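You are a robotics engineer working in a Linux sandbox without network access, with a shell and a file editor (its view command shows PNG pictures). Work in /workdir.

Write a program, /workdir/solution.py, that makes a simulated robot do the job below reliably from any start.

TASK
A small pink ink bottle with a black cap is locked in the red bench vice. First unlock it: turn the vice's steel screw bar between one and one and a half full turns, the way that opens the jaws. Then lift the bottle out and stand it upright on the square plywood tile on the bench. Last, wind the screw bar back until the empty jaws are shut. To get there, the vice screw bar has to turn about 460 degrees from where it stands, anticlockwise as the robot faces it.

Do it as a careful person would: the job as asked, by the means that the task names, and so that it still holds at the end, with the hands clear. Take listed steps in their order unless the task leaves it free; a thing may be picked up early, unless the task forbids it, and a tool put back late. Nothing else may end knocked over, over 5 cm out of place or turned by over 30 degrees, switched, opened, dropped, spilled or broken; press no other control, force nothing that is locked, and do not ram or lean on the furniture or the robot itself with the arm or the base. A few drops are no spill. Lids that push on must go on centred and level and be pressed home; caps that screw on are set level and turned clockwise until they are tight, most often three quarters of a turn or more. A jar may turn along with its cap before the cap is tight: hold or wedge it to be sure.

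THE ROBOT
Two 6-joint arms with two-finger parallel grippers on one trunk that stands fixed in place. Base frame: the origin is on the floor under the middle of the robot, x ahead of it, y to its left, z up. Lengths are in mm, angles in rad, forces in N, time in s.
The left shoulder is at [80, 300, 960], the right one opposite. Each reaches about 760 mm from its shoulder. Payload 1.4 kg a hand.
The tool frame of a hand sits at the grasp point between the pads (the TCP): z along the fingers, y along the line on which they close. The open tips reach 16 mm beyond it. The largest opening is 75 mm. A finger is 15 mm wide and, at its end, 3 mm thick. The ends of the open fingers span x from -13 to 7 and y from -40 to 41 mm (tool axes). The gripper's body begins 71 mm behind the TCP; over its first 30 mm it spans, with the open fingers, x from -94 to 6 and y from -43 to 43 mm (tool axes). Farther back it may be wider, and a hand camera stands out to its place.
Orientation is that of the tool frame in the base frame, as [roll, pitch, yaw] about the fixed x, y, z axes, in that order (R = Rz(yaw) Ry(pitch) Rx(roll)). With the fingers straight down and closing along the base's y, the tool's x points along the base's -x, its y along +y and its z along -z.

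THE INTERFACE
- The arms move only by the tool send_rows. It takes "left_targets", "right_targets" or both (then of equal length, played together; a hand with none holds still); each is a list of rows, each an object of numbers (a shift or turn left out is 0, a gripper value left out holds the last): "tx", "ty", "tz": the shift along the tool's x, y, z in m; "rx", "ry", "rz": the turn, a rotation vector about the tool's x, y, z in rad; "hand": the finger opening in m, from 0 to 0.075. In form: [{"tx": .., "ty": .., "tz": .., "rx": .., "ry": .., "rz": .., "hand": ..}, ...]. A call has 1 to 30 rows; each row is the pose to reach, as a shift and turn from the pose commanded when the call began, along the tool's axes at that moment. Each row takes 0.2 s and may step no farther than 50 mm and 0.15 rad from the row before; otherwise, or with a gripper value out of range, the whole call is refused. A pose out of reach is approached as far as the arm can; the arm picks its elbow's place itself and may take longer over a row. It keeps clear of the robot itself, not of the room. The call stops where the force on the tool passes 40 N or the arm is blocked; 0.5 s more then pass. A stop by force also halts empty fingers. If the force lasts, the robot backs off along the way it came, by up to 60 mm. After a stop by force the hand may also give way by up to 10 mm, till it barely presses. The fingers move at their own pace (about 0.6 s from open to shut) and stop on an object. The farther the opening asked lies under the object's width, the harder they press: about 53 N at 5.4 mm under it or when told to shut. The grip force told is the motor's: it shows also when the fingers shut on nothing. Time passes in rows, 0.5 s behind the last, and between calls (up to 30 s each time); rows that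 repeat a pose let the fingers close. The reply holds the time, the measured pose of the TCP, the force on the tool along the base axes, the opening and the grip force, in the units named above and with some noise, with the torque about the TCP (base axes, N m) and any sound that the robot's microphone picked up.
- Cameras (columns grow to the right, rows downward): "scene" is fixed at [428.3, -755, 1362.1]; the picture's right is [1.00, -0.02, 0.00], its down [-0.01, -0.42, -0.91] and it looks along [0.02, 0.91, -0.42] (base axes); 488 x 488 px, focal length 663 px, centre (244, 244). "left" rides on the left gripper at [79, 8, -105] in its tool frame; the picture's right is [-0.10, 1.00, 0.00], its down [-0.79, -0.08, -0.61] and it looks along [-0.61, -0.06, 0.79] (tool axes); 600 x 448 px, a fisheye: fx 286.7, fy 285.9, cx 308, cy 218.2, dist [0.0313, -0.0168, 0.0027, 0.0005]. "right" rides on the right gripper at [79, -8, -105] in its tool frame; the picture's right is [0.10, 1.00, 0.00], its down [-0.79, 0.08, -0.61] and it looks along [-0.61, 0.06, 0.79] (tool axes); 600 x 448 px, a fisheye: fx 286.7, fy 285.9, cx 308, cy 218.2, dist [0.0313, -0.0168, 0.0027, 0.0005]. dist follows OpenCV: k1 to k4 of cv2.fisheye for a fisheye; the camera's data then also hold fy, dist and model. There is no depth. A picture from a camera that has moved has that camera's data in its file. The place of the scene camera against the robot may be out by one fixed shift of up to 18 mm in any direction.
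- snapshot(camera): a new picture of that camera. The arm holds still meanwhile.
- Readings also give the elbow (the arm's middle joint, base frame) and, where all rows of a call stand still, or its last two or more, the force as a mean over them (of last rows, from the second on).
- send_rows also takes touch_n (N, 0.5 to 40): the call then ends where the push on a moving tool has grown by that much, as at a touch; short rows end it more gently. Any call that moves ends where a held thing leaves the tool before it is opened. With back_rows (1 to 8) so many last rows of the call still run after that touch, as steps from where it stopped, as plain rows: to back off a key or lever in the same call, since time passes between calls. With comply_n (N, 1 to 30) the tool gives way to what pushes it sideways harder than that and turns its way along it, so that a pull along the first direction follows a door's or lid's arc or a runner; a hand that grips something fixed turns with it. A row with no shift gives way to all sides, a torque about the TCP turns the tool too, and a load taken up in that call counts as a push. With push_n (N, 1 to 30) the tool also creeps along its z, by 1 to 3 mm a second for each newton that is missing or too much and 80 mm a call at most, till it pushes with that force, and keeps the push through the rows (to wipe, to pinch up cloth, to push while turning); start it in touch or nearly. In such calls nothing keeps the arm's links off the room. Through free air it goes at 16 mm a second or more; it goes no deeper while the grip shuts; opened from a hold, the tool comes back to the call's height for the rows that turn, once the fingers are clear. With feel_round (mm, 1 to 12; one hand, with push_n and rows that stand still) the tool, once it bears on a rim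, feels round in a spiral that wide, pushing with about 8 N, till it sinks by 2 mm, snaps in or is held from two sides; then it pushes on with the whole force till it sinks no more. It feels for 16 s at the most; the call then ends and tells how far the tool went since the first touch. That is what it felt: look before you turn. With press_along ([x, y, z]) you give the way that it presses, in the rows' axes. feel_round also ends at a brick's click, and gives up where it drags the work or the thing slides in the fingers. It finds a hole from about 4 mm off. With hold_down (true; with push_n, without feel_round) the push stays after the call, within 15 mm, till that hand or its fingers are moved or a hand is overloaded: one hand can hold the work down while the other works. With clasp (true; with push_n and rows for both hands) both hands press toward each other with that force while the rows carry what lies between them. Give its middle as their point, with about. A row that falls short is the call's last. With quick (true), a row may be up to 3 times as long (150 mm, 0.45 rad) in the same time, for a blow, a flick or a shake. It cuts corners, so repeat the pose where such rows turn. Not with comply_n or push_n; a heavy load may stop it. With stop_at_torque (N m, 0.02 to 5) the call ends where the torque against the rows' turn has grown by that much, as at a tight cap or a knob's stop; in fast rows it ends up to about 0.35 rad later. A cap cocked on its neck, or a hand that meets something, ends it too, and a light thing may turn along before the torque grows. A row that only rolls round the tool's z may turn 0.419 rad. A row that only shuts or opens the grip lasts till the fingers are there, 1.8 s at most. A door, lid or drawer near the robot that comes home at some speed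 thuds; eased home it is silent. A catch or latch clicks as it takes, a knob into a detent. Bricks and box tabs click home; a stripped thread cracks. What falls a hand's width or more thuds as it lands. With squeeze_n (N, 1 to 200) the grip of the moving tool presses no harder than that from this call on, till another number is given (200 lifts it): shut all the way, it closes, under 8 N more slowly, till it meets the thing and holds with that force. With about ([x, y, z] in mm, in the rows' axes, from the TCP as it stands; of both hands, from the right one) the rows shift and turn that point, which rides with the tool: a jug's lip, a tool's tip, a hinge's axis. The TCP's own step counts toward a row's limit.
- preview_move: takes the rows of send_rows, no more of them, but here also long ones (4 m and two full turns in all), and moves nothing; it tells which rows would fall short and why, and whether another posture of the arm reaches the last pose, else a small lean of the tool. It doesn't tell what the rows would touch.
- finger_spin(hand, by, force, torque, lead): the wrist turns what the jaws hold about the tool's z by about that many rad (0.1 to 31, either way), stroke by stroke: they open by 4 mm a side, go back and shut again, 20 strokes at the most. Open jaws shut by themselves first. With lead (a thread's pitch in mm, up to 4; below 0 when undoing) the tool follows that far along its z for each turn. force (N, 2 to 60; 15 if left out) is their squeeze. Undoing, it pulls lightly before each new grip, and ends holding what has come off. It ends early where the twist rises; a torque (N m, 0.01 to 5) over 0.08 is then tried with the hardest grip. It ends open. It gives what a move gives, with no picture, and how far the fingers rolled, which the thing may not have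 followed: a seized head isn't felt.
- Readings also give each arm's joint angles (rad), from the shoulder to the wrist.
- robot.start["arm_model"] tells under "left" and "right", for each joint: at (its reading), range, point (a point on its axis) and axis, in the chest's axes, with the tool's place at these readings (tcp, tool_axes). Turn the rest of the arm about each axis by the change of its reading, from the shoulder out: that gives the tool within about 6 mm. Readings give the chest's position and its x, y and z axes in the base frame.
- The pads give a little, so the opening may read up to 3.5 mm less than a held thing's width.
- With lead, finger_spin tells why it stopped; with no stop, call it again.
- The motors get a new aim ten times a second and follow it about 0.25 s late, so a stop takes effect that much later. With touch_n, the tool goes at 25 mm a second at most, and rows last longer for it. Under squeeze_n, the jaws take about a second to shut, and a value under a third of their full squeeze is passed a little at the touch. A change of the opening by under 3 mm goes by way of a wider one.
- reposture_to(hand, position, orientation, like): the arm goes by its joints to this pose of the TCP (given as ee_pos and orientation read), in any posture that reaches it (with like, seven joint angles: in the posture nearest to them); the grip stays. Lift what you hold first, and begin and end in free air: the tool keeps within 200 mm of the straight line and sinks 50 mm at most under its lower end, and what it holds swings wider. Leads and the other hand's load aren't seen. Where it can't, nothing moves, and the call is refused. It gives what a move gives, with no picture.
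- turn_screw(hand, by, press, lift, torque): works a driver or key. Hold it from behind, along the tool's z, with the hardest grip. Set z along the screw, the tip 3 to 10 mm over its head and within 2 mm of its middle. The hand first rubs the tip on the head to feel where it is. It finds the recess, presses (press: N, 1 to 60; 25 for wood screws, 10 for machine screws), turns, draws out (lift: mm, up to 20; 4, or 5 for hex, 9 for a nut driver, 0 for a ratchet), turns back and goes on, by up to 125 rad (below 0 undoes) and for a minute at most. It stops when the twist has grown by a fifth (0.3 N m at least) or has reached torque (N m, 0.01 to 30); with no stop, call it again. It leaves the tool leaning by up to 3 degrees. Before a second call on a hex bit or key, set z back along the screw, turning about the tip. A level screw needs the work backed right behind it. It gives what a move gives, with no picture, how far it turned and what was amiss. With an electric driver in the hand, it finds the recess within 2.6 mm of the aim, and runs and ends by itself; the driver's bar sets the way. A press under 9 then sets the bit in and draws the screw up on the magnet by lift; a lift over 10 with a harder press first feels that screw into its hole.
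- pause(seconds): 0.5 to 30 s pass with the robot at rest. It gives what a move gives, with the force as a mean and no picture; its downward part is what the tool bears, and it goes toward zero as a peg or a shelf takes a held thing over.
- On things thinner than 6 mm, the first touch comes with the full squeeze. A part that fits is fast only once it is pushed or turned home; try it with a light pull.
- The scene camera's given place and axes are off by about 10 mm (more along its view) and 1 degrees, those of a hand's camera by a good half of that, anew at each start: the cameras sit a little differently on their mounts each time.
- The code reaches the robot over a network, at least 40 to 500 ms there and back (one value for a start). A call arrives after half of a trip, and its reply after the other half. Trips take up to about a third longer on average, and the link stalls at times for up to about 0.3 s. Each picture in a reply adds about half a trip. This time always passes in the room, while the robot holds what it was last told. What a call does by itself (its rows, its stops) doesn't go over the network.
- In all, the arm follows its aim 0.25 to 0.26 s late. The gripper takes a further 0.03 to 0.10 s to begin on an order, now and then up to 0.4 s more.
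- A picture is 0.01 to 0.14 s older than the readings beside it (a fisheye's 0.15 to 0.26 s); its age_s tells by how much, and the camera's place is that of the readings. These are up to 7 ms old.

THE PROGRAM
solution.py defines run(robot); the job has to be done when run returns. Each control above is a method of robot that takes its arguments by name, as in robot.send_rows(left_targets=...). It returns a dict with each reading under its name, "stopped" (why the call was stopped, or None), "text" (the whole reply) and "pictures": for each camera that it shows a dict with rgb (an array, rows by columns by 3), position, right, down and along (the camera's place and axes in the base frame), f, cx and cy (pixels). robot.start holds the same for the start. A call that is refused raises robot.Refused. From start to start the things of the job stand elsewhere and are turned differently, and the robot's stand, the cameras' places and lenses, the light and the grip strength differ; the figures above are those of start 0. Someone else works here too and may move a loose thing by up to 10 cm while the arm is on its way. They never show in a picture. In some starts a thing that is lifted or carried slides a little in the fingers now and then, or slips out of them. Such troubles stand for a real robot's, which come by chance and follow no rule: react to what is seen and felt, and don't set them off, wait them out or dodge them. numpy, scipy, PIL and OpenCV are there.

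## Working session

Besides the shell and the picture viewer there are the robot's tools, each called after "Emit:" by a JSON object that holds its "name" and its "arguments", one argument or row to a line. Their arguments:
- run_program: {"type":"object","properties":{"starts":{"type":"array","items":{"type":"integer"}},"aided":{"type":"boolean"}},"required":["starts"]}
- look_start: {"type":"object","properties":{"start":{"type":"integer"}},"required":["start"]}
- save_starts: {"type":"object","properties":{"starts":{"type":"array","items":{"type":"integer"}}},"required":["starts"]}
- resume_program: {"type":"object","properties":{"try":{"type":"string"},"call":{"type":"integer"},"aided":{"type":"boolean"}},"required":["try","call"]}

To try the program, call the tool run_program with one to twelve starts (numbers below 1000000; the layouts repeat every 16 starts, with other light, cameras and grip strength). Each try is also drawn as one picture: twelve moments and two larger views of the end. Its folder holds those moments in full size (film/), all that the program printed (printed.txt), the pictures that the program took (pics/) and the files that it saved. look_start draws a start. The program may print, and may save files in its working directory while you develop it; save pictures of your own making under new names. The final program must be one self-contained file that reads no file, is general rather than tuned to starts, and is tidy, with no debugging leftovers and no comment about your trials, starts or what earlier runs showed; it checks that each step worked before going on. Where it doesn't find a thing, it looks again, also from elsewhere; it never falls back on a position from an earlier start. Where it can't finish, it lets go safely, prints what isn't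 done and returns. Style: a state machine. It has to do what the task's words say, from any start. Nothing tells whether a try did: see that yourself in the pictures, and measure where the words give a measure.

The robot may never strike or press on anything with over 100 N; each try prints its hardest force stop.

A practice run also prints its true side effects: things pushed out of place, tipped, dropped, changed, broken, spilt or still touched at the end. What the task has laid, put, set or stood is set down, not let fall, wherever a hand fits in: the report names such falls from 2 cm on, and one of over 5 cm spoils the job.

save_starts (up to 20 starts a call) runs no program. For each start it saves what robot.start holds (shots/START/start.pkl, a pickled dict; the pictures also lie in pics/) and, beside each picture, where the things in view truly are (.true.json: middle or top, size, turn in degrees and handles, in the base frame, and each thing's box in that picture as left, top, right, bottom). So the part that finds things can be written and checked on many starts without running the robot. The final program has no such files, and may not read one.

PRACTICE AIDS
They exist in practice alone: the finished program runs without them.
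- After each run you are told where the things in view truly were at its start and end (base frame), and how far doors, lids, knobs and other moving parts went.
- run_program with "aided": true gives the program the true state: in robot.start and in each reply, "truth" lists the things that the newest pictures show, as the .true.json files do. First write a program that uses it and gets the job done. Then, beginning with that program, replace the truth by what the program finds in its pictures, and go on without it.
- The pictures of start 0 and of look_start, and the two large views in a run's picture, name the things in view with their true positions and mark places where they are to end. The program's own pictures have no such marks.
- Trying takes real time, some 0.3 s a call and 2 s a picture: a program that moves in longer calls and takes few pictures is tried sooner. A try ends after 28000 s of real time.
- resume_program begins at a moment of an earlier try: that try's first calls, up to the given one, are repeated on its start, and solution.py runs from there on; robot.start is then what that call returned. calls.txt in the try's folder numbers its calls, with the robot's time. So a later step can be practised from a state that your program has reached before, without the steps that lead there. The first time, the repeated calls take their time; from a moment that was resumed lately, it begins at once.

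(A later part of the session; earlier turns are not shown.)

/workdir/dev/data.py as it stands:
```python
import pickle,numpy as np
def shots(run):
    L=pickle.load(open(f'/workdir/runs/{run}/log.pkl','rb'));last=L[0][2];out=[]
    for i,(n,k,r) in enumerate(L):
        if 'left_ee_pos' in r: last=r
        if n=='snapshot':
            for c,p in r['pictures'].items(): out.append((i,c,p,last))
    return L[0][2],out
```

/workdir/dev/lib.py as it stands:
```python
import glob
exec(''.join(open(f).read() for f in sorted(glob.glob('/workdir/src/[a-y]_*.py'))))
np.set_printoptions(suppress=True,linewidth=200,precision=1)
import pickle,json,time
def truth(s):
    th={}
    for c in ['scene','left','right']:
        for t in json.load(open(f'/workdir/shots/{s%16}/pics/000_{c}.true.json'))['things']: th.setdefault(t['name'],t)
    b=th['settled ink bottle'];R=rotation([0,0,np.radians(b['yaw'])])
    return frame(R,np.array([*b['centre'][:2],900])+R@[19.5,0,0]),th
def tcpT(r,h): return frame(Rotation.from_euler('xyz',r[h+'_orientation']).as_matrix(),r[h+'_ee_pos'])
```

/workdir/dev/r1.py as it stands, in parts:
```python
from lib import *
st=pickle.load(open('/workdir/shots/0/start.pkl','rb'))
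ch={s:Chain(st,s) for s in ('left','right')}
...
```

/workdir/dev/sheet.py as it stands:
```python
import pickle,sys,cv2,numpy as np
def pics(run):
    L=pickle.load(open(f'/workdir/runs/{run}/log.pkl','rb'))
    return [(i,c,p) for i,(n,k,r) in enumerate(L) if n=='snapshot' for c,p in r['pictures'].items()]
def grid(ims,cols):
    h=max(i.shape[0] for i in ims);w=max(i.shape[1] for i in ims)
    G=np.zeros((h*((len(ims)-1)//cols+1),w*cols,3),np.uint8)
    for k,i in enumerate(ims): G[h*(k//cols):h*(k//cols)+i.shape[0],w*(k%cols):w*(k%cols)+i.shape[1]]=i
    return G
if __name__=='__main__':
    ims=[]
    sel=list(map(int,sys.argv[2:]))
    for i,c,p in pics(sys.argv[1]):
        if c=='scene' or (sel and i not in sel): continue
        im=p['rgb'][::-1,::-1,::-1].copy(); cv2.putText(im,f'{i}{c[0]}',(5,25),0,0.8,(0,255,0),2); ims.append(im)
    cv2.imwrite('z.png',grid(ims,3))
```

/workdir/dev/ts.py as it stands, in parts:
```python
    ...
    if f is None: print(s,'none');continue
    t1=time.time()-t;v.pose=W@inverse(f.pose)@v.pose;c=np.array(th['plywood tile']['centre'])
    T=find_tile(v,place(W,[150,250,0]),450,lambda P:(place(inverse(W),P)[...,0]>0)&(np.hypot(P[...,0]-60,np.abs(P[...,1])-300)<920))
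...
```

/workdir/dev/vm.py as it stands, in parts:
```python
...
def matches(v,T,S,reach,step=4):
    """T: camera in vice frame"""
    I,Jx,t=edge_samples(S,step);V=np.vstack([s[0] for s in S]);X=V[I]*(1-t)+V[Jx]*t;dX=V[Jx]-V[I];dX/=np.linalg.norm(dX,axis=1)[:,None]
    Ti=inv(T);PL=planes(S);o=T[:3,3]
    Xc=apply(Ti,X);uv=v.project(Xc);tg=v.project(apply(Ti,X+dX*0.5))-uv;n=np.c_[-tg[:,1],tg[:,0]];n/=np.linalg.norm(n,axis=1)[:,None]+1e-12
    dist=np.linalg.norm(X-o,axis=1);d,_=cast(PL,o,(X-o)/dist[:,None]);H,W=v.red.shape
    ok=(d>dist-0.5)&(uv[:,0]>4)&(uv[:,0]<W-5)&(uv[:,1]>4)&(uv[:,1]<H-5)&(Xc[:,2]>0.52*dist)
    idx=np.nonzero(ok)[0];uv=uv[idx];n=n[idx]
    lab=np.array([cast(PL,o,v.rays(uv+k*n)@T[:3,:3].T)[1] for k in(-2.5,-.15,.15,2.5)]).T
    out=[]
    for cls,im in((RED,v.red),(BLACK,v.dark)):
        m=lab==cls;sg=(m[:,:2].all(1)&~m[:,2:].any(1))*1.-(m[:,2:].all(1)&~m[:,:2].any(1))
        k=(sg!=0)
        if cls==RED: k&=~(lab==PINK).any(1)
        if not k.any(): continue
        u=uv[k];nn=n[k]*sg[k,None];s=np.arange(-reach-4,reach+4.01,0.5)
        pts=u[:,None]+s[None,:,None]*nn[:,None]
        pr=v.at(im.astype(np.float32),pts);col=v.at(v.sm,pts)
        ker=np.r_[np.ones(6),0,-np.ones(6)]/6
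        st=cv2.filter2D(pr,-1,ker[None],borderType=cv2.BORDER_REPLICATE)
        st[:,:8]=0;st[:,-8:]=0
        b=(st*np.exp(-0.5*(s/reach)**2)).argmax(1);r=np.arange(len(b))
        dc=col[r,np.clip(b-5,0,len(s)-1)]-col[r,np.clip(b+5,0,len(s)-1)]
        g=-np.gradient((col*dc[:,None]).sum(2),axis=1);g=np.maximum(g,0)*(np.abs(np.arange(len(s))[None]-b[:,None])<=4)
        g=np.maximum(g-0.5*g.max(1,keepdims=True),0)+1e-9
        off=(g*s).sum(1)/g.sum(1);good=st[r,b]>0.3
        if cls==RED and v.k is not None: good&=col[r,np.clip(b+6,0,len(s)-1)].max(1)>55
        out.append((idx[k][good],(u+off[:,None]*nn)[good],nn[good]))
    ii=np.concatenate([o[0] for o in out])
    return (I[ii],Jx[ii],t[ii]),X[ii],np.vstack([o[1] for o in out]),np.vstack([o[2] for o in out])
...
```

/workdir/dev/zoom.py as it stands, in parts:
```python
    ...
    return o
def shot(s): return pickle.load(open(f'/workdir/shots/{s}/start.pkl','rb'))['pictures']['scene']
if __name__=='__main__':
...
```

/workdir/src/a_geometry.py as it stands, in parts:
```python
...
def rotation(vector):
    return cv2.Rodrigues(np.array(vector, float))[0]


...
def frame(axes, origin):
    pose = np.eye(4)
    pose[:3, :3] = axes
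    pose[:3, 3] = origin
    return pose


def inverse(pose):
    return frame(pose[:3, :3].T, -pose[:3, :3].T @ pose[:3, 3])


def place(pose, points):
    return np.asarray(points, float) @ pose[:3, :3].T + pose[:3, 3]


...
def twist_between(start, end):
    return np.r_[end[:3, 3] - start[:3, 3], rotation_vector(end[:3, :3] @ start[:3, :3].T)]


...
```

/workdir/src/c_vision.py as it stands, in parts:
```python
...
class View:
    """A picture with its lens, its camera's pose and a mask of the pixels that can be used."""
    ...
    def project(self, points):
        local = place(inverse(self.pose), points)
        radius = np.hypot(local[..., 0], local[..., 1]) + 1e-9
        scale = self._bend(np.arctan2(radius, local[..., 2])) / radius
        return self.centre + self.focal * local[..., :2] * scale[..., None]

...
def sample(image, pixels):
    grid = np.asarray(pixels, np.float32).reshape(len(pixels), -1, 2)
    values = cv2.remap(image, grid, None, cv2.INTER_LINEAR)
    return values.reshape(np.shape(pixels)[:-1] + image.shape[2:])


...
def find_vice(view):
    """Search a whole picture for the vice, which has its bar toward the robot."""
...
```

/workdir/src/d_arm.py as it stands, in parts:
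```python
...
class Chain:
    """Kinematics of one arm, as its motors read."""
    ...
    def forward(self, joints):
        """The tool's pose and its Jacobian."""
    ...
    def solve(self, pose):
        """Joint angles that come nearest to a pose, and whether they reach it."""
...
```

View /workdir/dev/z.png

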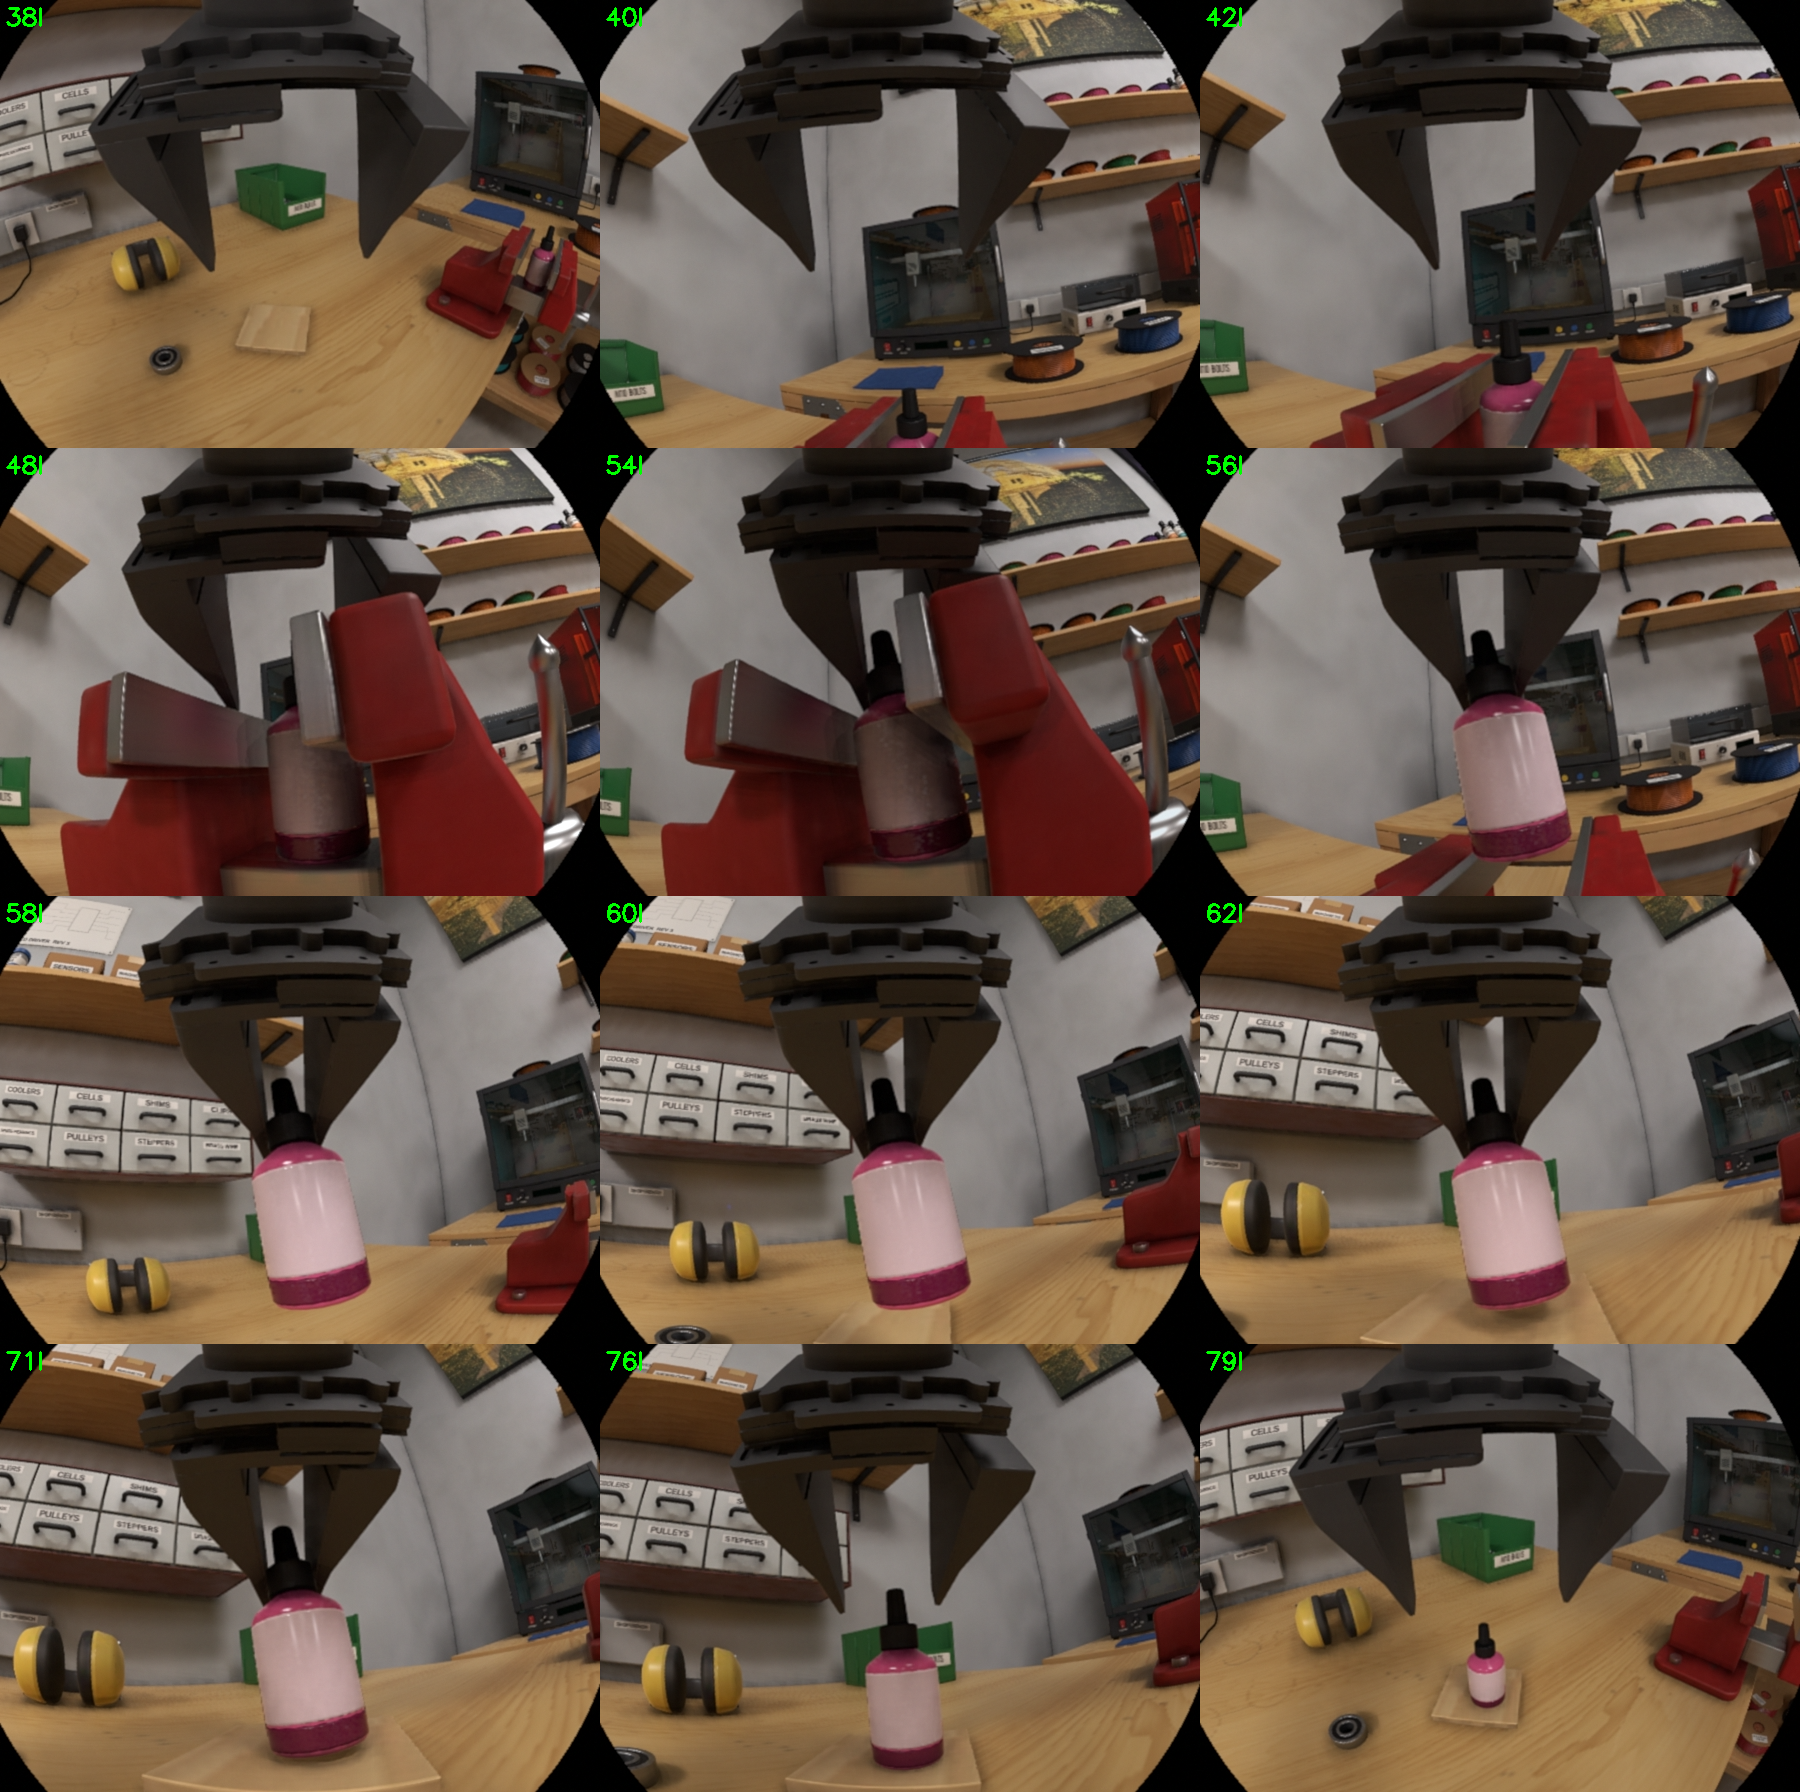

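View /workdir/runs/005_start1/film.png

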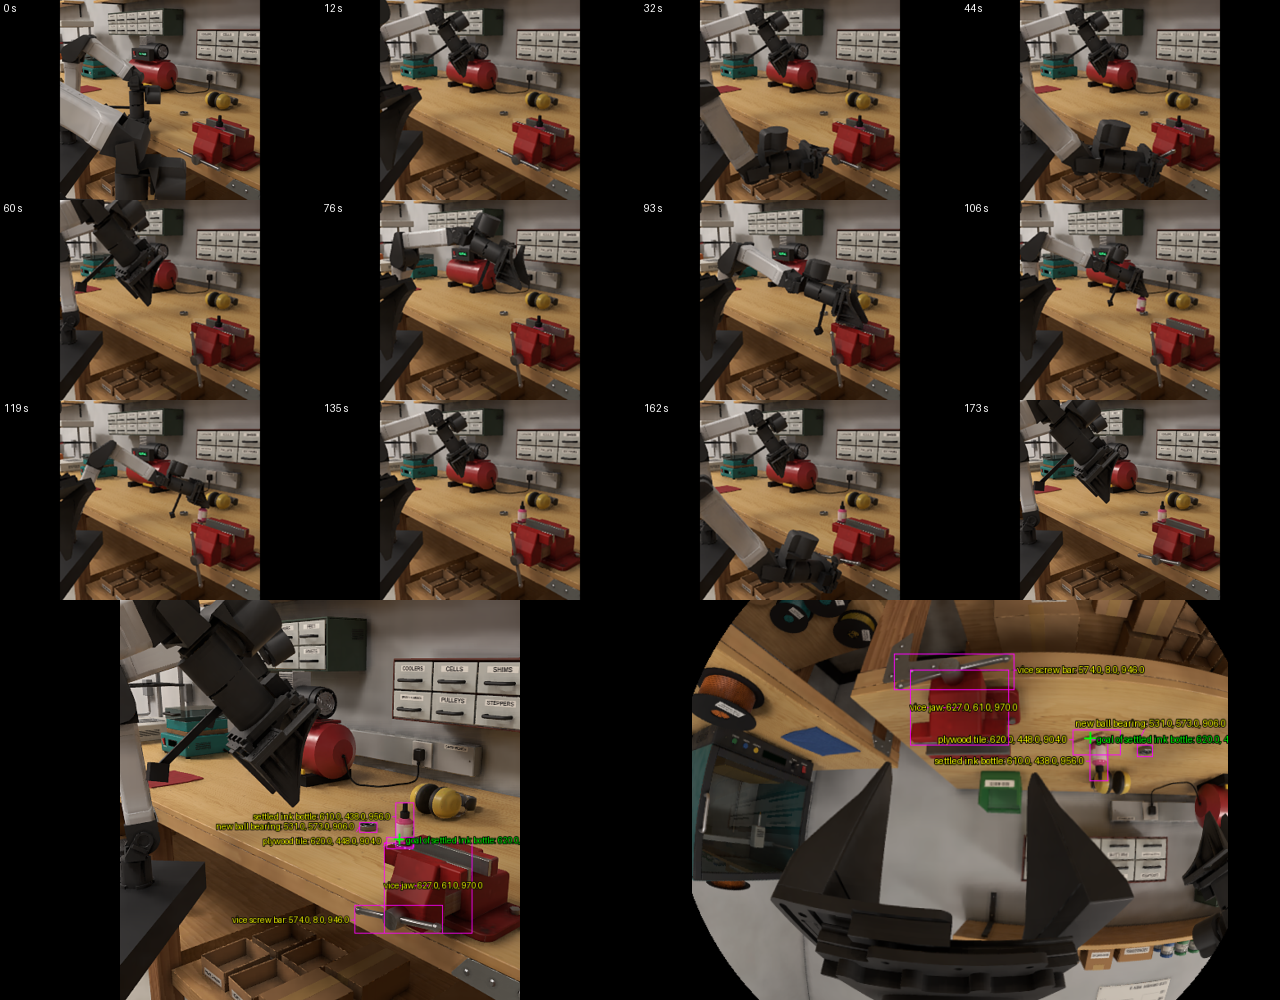

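```bash
cd /workdir/dev; python3 - <<'E'
import pickle
L=pickle.load(open('/workdir/runs/005_start1/log.pkl','rb'))
for i in range(41,58):
    n,k,r=L[i]
    if n=='send_rows': print(i,len(k['left_targets']),{a:round(b*1000,1) for a,b in k['left_targets'][-1].items()},r['left_ee_pos'],r['left_orientation'],r['left_contact_force'],r['left_moment'],r['time_s'])
print(L[55][2]['text'])
E
```

```text
41 4 {'tx': 30.8, 'ty': -1.1, 'tz': 52.9, 'rx': -0.1, 'ry': 0.0, 'rz': 0.1, 'hand': 50.0} [616.3, 82.7, 1098.0] [-3.136, 1.154, 2.786] [1.4, -0.2, 1.6] [0.04, 0.03, -0.03] 78.3
43 5 {'tx': 38.1, 'ty': 1.9, 'tz': 43.6, 'rx': 8.5, 'ry': -4.3, 'rz': -0.7} [639.3, 74.4, 1044.9] [-3.136, 1.159, 2.782] [0.3, -0.4, 2.7] [0.04, 0.1, 0.06] 81.0
44 2 {'tx': 11.3, 'ty': -0.6, 'tz': 7.1, 'rx': 0.0, 'ry': 0.0, 'rz': 0.0} [642.3, 73.2, 1038.4] [-3.136, 1.174, 2.784] [-0.2, 0.4, 2.9] [0.05, 0.14, 0.02] 82.4
45 2 {'tx': 6.7, 'ty': -0.7, 'tz': 1.6, 'rx': 0.0, 'ry': 0.0, 'rz': 0.0} [644.0, 71.7, 1038.0] [-3.137, 1.196, 2.782] [2.1, -0.7, 3.9] [0.09, 0.11, 0.02] 83.7
46 2 {'tx': 7.2, 'ty': 0.1, 'tz': -0.4, 'rx': 0.0, 'ry': 0.0, 'rz': 0.0} [645.1, 71.9, 1037.6] [-3.138, 1.222, 2.782] [5.3, -2.6, 5.2] [0.08, -0.01, 0.13] 85.2
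47 2 {'tx': 7.2, 'ty': -0.5, 'tz': -1.4, 'rx': 0.0, 'ry': 0.0, 'rz': 0.0} [644.3, 70.7, 1036.9] [-3.138, 1.246, 2.782] [3.7, -1.8, 4.7] [0.04, 0.05, 0.01] 86.5
49 2 {'tx': 6.8, 'ty': 0.7, 'tz': -1.4, 'rx': 0.0, 'ry': 0.0, 'rz': 0.0} [644.0, 71.3, 1036.2] [-3.14, 1.272, 2.778] [4.4, -1.7, 3.1] [0.03, 0.0, 0.0] 88.8
50 2 {'tx': 5.7, 'ty': 0.4, 'tz': -1.0, 'rx': 0.0, 'ry': 0.0, 'rz': 0.0} [643.6, 72.1, 1036.0] [3.136, 1.29, 2.772] [6.9, -3.2, 3.9] [0.04, -0.02, 0.01] 90.1
51 2 {'tx': 5.2, 'ty': -0.2, 'tz': -0.4, 'rx': 0.0, 'ry': 0.0, 'rz': 0.0} [643.0, 72.2, 1035.3] [3.135, 1.307, 2.77] [6.8, -3.1, 4.9] [0.03, 0.01, 0.02] 91.4
52 2 {'tx': 4.4, 'ty': -0.1, 'tz': -0.1, 'rx': 0.0, 'ry': 0.0, 'rz': 0.0} [642.0, 71.8, 1034.9] [3.128, 1.318, 2.761] [6.4, -2.4, 4.8] [0.06, -0.07, -0.02] 92.8
53 5 {'tx': 0.0, 'ty': 0.0, 'tz': 0.0, 'rx': 0.0, 'ry': 0.0, 'rz': 0.0, 'hand': 0.0} [640.9, 73.5, 1035.0] [-3.135, 1.314, 2.784] [2.6, -1.3, 4.0] [0.05, -0.12, 0.06] 95.0
55 10 {'tx': -124.0, 'ty': 0.3, 'tz': -36.1, 'rx': -0.4, 'ry': 0.4, 'rz': 0.2} [638.2, 78.3, 1111.2] [3.131, 1.139, 2.777] [-6.6, 3.3, -5.3] [0.04, -0.1, 0.03] 98.7
57 13 {'tx': 106.8, 'ty': 274.4, 'tz': -224.9, 'rx': -563.4, 'ry': -37.4, 'rz': -240.2} [506.3, 415.5, 1096.8] [-3.131, 1.155, -2.887] [3.8, 0.4, 1.0] [-0.02, 0.02, -0.01] 103.1
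time_s: 98.7
left_ee_pos: [638.2, 78.3, 1111.2]
left_orientation: [3.131, 1.139, 2.777]
left_contact_force: [-6.6, 3.3, -5.3]
left_moment: [0.04, -0.1, 0.03]
left_finger_gap: 18.6
left_grip_force: 57.4
left_joint angles: [0.37, 0.656, 0.0, 0.824, 0.522, 1.585, 0.002]
left_elbow: [232.2, 232.1, 1170.0]
right_ee_pos: [345.4, -391.5, 1135.4]
right_orientation: [3.123, 0.593, 2.81]
right_contact_force: [1.6, 0.1, 1.8]
right_moment: [0.0, -0.05, 0.02]
right_finger_gap: 75.1
right_grip_force: 0.0
right_joint angles: [-0.319, -0.113, 0.0, 1.351, 1.312, 1.559, 0.01]
right_elbow: [51.2, -299.0, 1221.8]
left joints allow a turn about the tool's z of: [2.094, -1.92]
chest position: [-0.2, 0.1, 960.1]
chest axes: [[1.0, 0.0, 0.0], [0.0, 1.0, 0.0], [0.0, 0.0, 1.0]]
```

```bash
cd /workdir/dev; export OMP_NUM_THREADS=1; cat > r2.py <<'E'
from lib import *
from sheet import grid
st=pickle.load(open('/workdir/shots/0/start.pkl','rb'))
ch={s:Chain(st,s) for s in ('left','right')}
ims=[]
for s in range(16):
    W,th=truth(s); b=np.array(th['settled ink bottle']['centre']); t=np.array(th['plywood tile']['centre'])
    d=lambda p:[int(np.hypot(*(p-c.foot)[:2])) for c in ch.values()]
    print(s,'bottle',b[:2],d(b),'tile',t[:2],d(t),th['plywood tile']['yaw'],'in vice frame',place(inverse(W),t)[:2],[(k,place(inverse(W),v['centre'])[:2].round().tolist(),v.get('size')) for k,v in th.items() if not any(w in k for w in('vice','ink bottle','tile'))])
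    v=View(pickle.load(open(f'/workdir/shots/{s}/start.pkl','rb'))['pictures']['scene'])
    f=find_vice(v); v.pose=W@inverse(f.pose)@v.pose
    X,Y=np.meshgrid(np.arange(400,-150,-2.),np.arange(700,-200,-2.),indexing='ij')
    im=sample(v.rgb,v.project(place(W,np.stack([X,Y,0*X],-1)))).astype(np.uint8)[...,::-1].copy()
    im[210,::3]=(255,0,0); cv2.putText(im,str(s),(5,25),0,0.8,(0,255,0),2); ims.append(im)
cv2.imwrite('z.png',grid(ims,4))
E
python3 r2.py
```

```text
0 bottle [ 553. -300.] [776, 493] tile [609. 163.] [565, 718] 88.0 in vice frame [ 36.5 463. ] [('new ball bearing', [144.0, 559.0], [42.0, 42.0, 12.0])]
1 bottle [638.  73.] [621, 687] tile [619. 448.] [578, 933] -180.0 in vice frame [232.2 278.6] [('new ball bearing', [258.0, 429.0], [42.0, 42.0, 12.0])]
2 bottle [ 603. -300.] [809, 543] tile [732. -83.] [773, 706] 164.0 in vice frame [109.5 217. ] [('damp filament spool', [-482.0, -556.0], [196.0, 196.0, 64.0]), ('new filament spool', [-182.0, -526.0], [196.0, 196.0, 64.0]), ('new ball bearing', [144.0, 539.0], [42.0, 42.0, 12.0])]
3 bottle [ 603. -300.] [809, 543] tile [657.   8.] [664, 671] -179.0 in vice frame [ 34.5 308. ] [('damp filament spool', [-482.0, -556.0], [196.0, 196.0, 64.0]), ('new filament spool', [-182.0, -526.0], [196.0, 196.0, 64.0]), ('new ball bearing', [144.0, 502.0], [42.0, 42.0, 12.0])]
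4 bottle [638. 143.] [598, 728] tile [491. 364.] [435, 791] 143.0 in vice frame [ 32.8 260.2] [('new ball bearing', [85.0, 430.0], [42.0, 42.0, 12.0]), ('damp filament spool', [-482.0, -556.0], [196.0, 196.0, 64.0])]
5 bottle [ 703. -200.] [814, 650] tile [821. 152.] [775, 885] 177.0 in vice frame [ 98.5 352. ] []
6 bottle [638.   2.] [650, 652] tile [670. 242.] [612, 815] -153.0 in vice frame [172.8 147.1] [('new ball bearing', [144.0, 378.0], [42.0, 42.0, 12.0])]
7 bottle [674. 179.] [625, 778] tile [494. 456.] [461, 871] -146.0 in vice frame [ 49.1 323.1] [('new ball bearing', [101.0, 431.0], [42.0, 42.0, 12.0]), ('damp filament spool', [-483.0, -556.0], [196.0, 196.0, 64.0])]
8 bottle [ 603. -300.] [809, 543] tile [781.  16.] [774, 787] 91.0 in vice frame [158.5 316. ] []
9 bottle [ 553. -300.] [776, 493] tile [ 706. -117.] [768, 671] -31.0 in vice frame [133.5 183. ] [('new ball bearing', [144.0, 482.0], [42.0, 42.0, 12.0])]
10 bottle [ 653. -350.] [879, 595] tile [699.  25.] [695, 716] -86.0 in vice frame [ 26.5 375. ] [('damp filament spool', [-482.0, -556.0], [196.0, 196.0, 64.0]), ('new filament spool', [-182.0, -526.0], [196.0, 196.0, 64.0]), ('new ball bearing', [144.0, 609.0], [42.0, 42.0, 12.0])]
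11 bottle [ 653. -150.] [744, 611] tile [695. 258.] [636, 845] 40.0 in vice frame [ 22.5 408. ] [('new filament spool', [-182.0, -526.0], [196.0, 196.0, 64.0]), ('new ball bearing', [144.0, 490.0], [42.0, 42.0, 12.0])]
12 bottle [ 553. -300.] [776, 493] tile [683. 147.] [641, 766] 16.0 in vice frame [110.5 447. ] [('new ball bearing', [144.0, 620.0], [42.0, 42.0, 12.0])]
13 bottle [ 553. -300.] [776, 493] tile [775. -22.] [784, 767] -132.0 in vice frame [202.5 278. ] [('new ball bearing', [188.0, 430.0], [42.0, 42.0, 12.0])]
14 bottle [ 553. -300.] [776, 493] tile [641. -68.] [687, 625] -58.0 in vice frame [ 68.5 232. ] [('new ball bearing', [144.0, 354.0], [42.0, 42.0, 12.0])]
15 bottle [568.  73.] [556, 630] tile [547. 359.] [490, 819] 41.0 in vice frame [167.9 217.1] [('new ball bearing', [143.0, 513.0], [42.0, 42.0, 12.0]), ('damp filament spool', [-483.0, -556.0], [196.0, 196.0, 64.0]), ('new filament spool', [-183.0, -525.0], [196.0, 196.0, 64.0])]
```

View /workdir/dev/z.png

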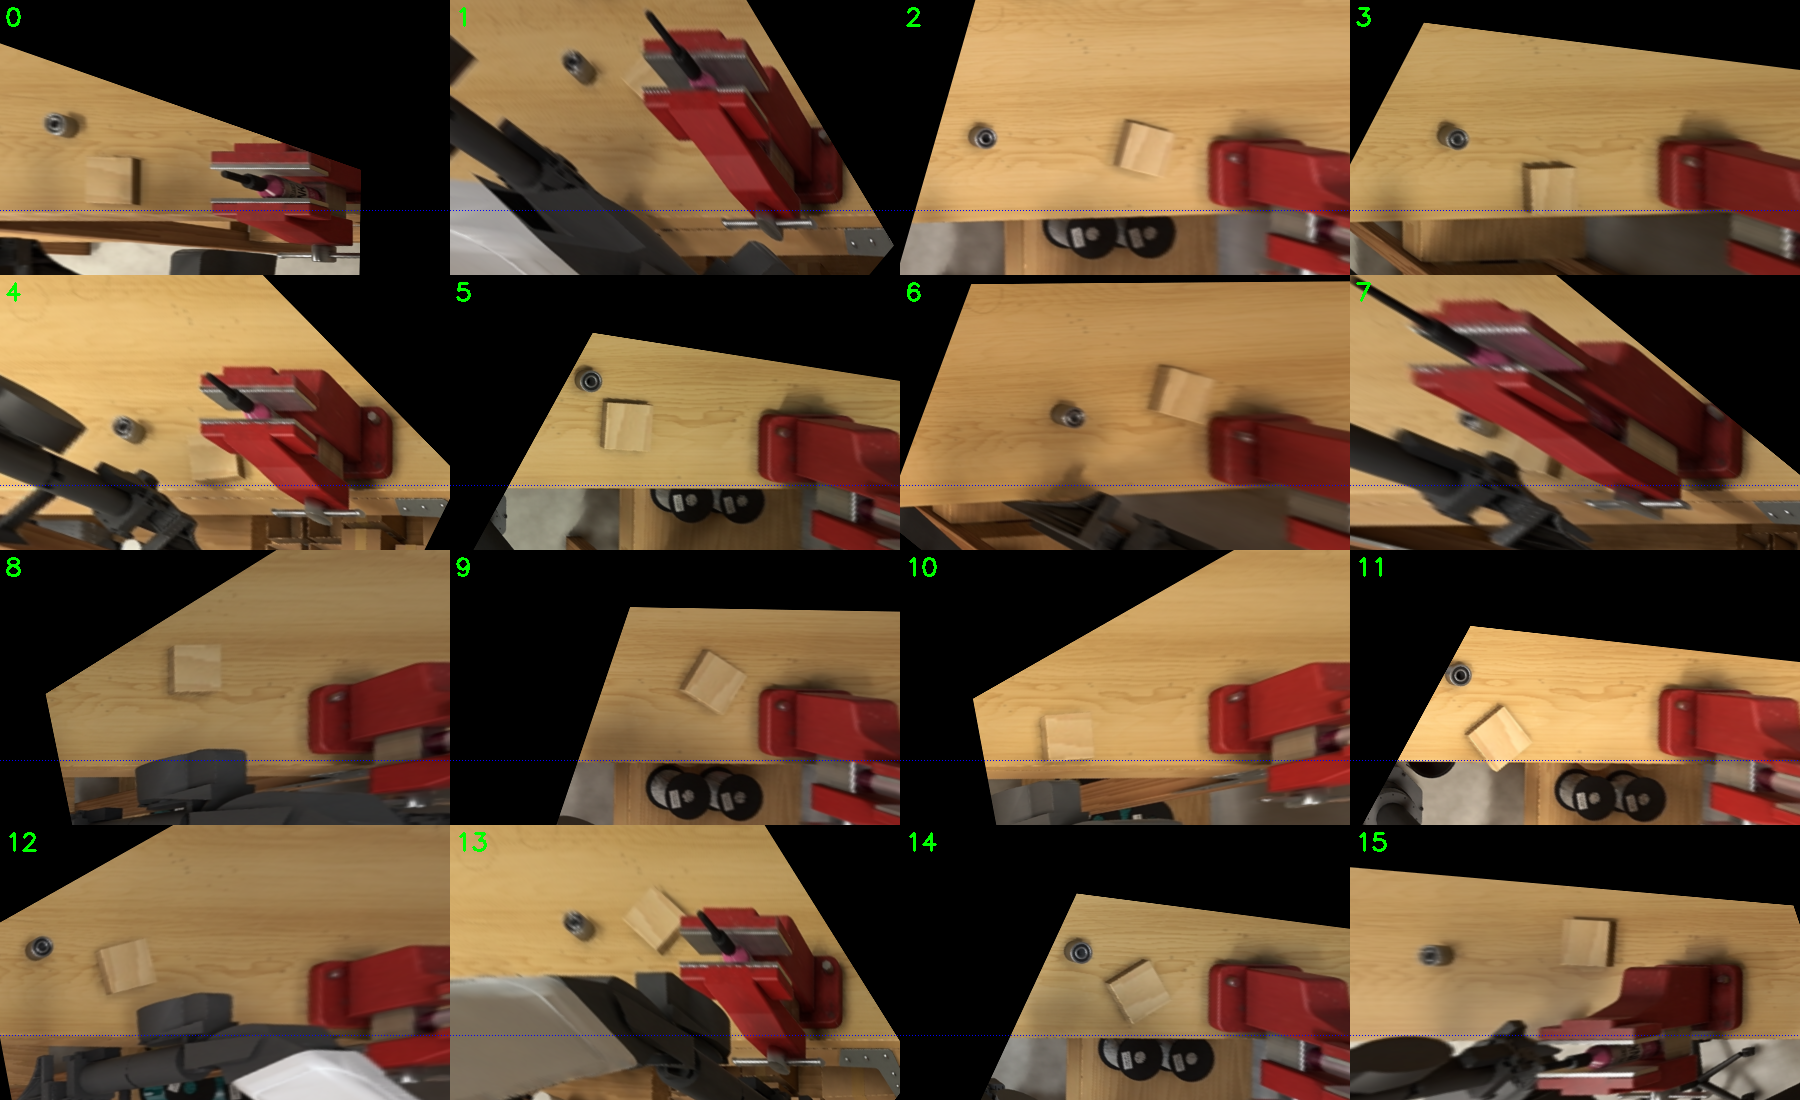

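```bash
cd /workdir/dev; export OMP_NUM_THREADS=1; cat > s1.py <<'E'
from lib import *
import sys
L=pickle.load(open(f'/workdir/runs/{sys.argv[1]}/log.pkl','rb')); h=sys.argv[2]
c=Chain(L[0][2],h); cmd=tcpT(L[0][2],h)
for i,(n,k,r) in enumerate(L):
    if n=='send_rows' and h+'_targets' in k:
        row=k[h+'_targets'][-1]
        cmd=cmd@frame(rotation([row['rx'],row['ry'],row['rz']]),np.array([row['tx'],row['ty'],row['tz']])*1000)
        T=tcpT(r,h); q=np.array(r[h+'_joint angles'])[c.used]; J=c.forward(q)[1]
        e=twist_between(cmd,T)
        if int(sys.argv[3])<=i<=int(sys.argv[4]): print(i,len(k[h+'_targets']),'cmd',cmd[:3,3],'read',T[:3,3],'err',e[:3],'dq',(np.linalg.solve(J,e)*1000).round(),'q',(q*1000).round())
        if r['stopped'] or any('out of reach' in a for a in r): cmd=T
E
python3 s1.py 006_start1 right 96 116
```

```text
96 2 cmd [543.2 -16.6 954.2] read [542.9 -18.8 957.5] err [-0.3 -2.2  3.3] dq [ -4. -10.   6.  -2.  -1.   1.] q [  515.   639.  2175. -1292.  1285. -1269.]
98 4 cmd [560.8   1.  954.3] read [560.   -1.2 959.9] err [-0.8 -2.2  5.6] dq [ -3. -12.   9. -10.  -3.   2.] q [  532.   691.  2061. -1237.  1300. -1269.]
99 2 cmd [561.6   3.1 948.7] read [560.9   0.9 951. ] err [-0.7 -2.2  2.3] dq [ -4. -12.   9.   4.  -3.   1.] q [  536.   714.  2053. -1237.  1304. -1269.]
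100 2 cmd [561.5   3.2 951.9] read [560.9   1.  951.1] err [-0.6 -2.2 -0.8] dq [-4. -2.  8. -5. -3.  1.] q [  536.   712.  2053. -1236.  1304. -1269.]
101 2 cmd [561.5   3.2 955.1] read [560.9   0.8 949.8] err [-0.6 -2.4 -5.3] dq [-4.  7.  8. -7. -4.  1.] q [  536.   712.  2053. -1229.  1304. -1269.]
102 2 cmd [561.5   3.4 959.6] read [560.5   1.1 948.6] err [ -1.   -2.3 -11. ] dq [ -3.  19.   9. -13.  -2.   1.] q [  536.   710.  2053. -1218.  1304. -1269.]
103 5 cmd [561.5   3.4 959.6] read [562.5   0.5 955.6] err [ 1.  -2.9 -4. ] dq [ -4.  14.   3. -20.   2.  -1.] q [  534.   703.  2047. -1225.  1309. -1271.]
104 17 cmd [561.5   3.4 959.6] read [558.7   2.9 955.2] err [-2.8 -0.5 -4.4] dq [ -2.  -3.  10.   7. -11. -26.] q [  354.   836.  1894. -1192.  1112.  1854.]
105 5 cmd [561.5   3.4 959.6] read [559.1   3.  956.3] err [-2.4 -0.4 -3.3] dq [-1. -3. 10.  4. -7. -9.] q [  354.   836.  1894. -1192.  1115.  1873.]
106 3 cmd [542.7 -16.8 953.4] read [543.5 -15.7 944.1] err [ 0.8  1.1 -9.3] dq [ 2. 19. -6.  7.  4.  3.] q [  326.   820.  2000. -1272.  1091.  1857.]
107 10 cmd [542.7 -16.8 953.4] read [544.8 -17.3 958.4] err [ 2.1 -0.5  5. ] dq [-3. -8. -7.  8. -1.  5.] q [  515.   646.  2164. -1286.  1281. -1288.]
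108 2 cmd [545.3 -14.6 954.1] read [544.4 -16.3 957.1] err [-0.9 -1.7  3. ] dq [ -4. -11.   8.   1.  -8.  -3.] q [  518.   648.  2162. -1286.  1283. -1288.]
110 4 cmd [562.9   3.1 954.3] read [562.5   0.5 959.8] err [-0.4 -2.6  5.5] dq [ -7. -14.   8.  -3. -11.  -1.] q [  531.   700.  2047. -1229.  1293. -1286.]
111 2 cmd [563.2   5.5 948.7] read [562.7   3.6 951.2] err [-0.5 -1.9  2.5] dq [ -5. -12.   7.   5.  -9.  -1.] q [  538.   721.  2039. -1230.  1300. -1286.]
112 2 cmd [563.4   5.  951.8] read [562.9   3.4 951.5] err [-0.5 -1.6 -0.3] dq [-4. -2.  6. -3. -9. -1.] q [  536.   721.  2039. -1229.  1299. -1286.]
113 2 cmd [563.4   4.7 954.6] read [563.    3.7 950.6] err [-0.4 -1.  -4. ] dq [-4.  6.  4. -4. -9. -1.] q [  536.   721.  2037. -1222.  1299. -1286.]
114 2 cmd [563.3   4.1 958.2] read [563.3   3.2 950.4] err [-0.  -0.9 -7.8] dq [-3. 15.  2. -6. -6. -0.] q [  536.   717.  2037. -1215.  1299. -1286.]
115 5 cmd [563.3   4.1 958.2] read [564.4   2.  955.5] err [ 1.1 -2.1 -2.7] dq [ -3.  14.   0. -23.   5.  -1.] q [  536.   716.  2035. -1230.  1311. -1286.]
116 17 cmd [563.3   4.1 958.2] read [565.9   0.5 953.6] err [ 2.6 -3.6 -4.6] dq [  186.   200.   130.  -332.   203. -2626.] q [  503.   658.  2018. -1138.  1276.  -766.]
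```

```bash
cd /workdir/dev; export OMP_NUM_THREADS=1; cat > b0.py <<'E'
from lib import *
from data import shots
from sheet import grid
ims=[]
for run,sel in [('005_start1',[58,79,48]),('004_start5',None),('004_start8',None),('004_start17',None)]:
    st,S=shots(run)
    S=[s for s in S if s[1]!='scene']
    if sel is None: sel=[S[len(S)//2][0]]
    for i,c,p,last in S:
        if i in sel:
            v=View(p); r,g,b=np.moveaxis(np.log(v.rgb+10),2,0)
            pink=np.clip((np.minimum(r-g-0.1,1.5*(b-g))-0.1)/0.25,0,1)
            dark=np.clip((70-v.rgb.max(2))/25,0,1)
            ims+= [p['rgb'][::-1,::-1,::-1],(255*np.stack([dark,v.wood,pink],-1)).astype(np.uint8)[::-1,::-1]]
cv2.imwrite('z.png',cv2.resize(grid(ims,4),None,fx=0.8,fy=0.8))
E
python3 b0.py
```

```text
(no output)
```

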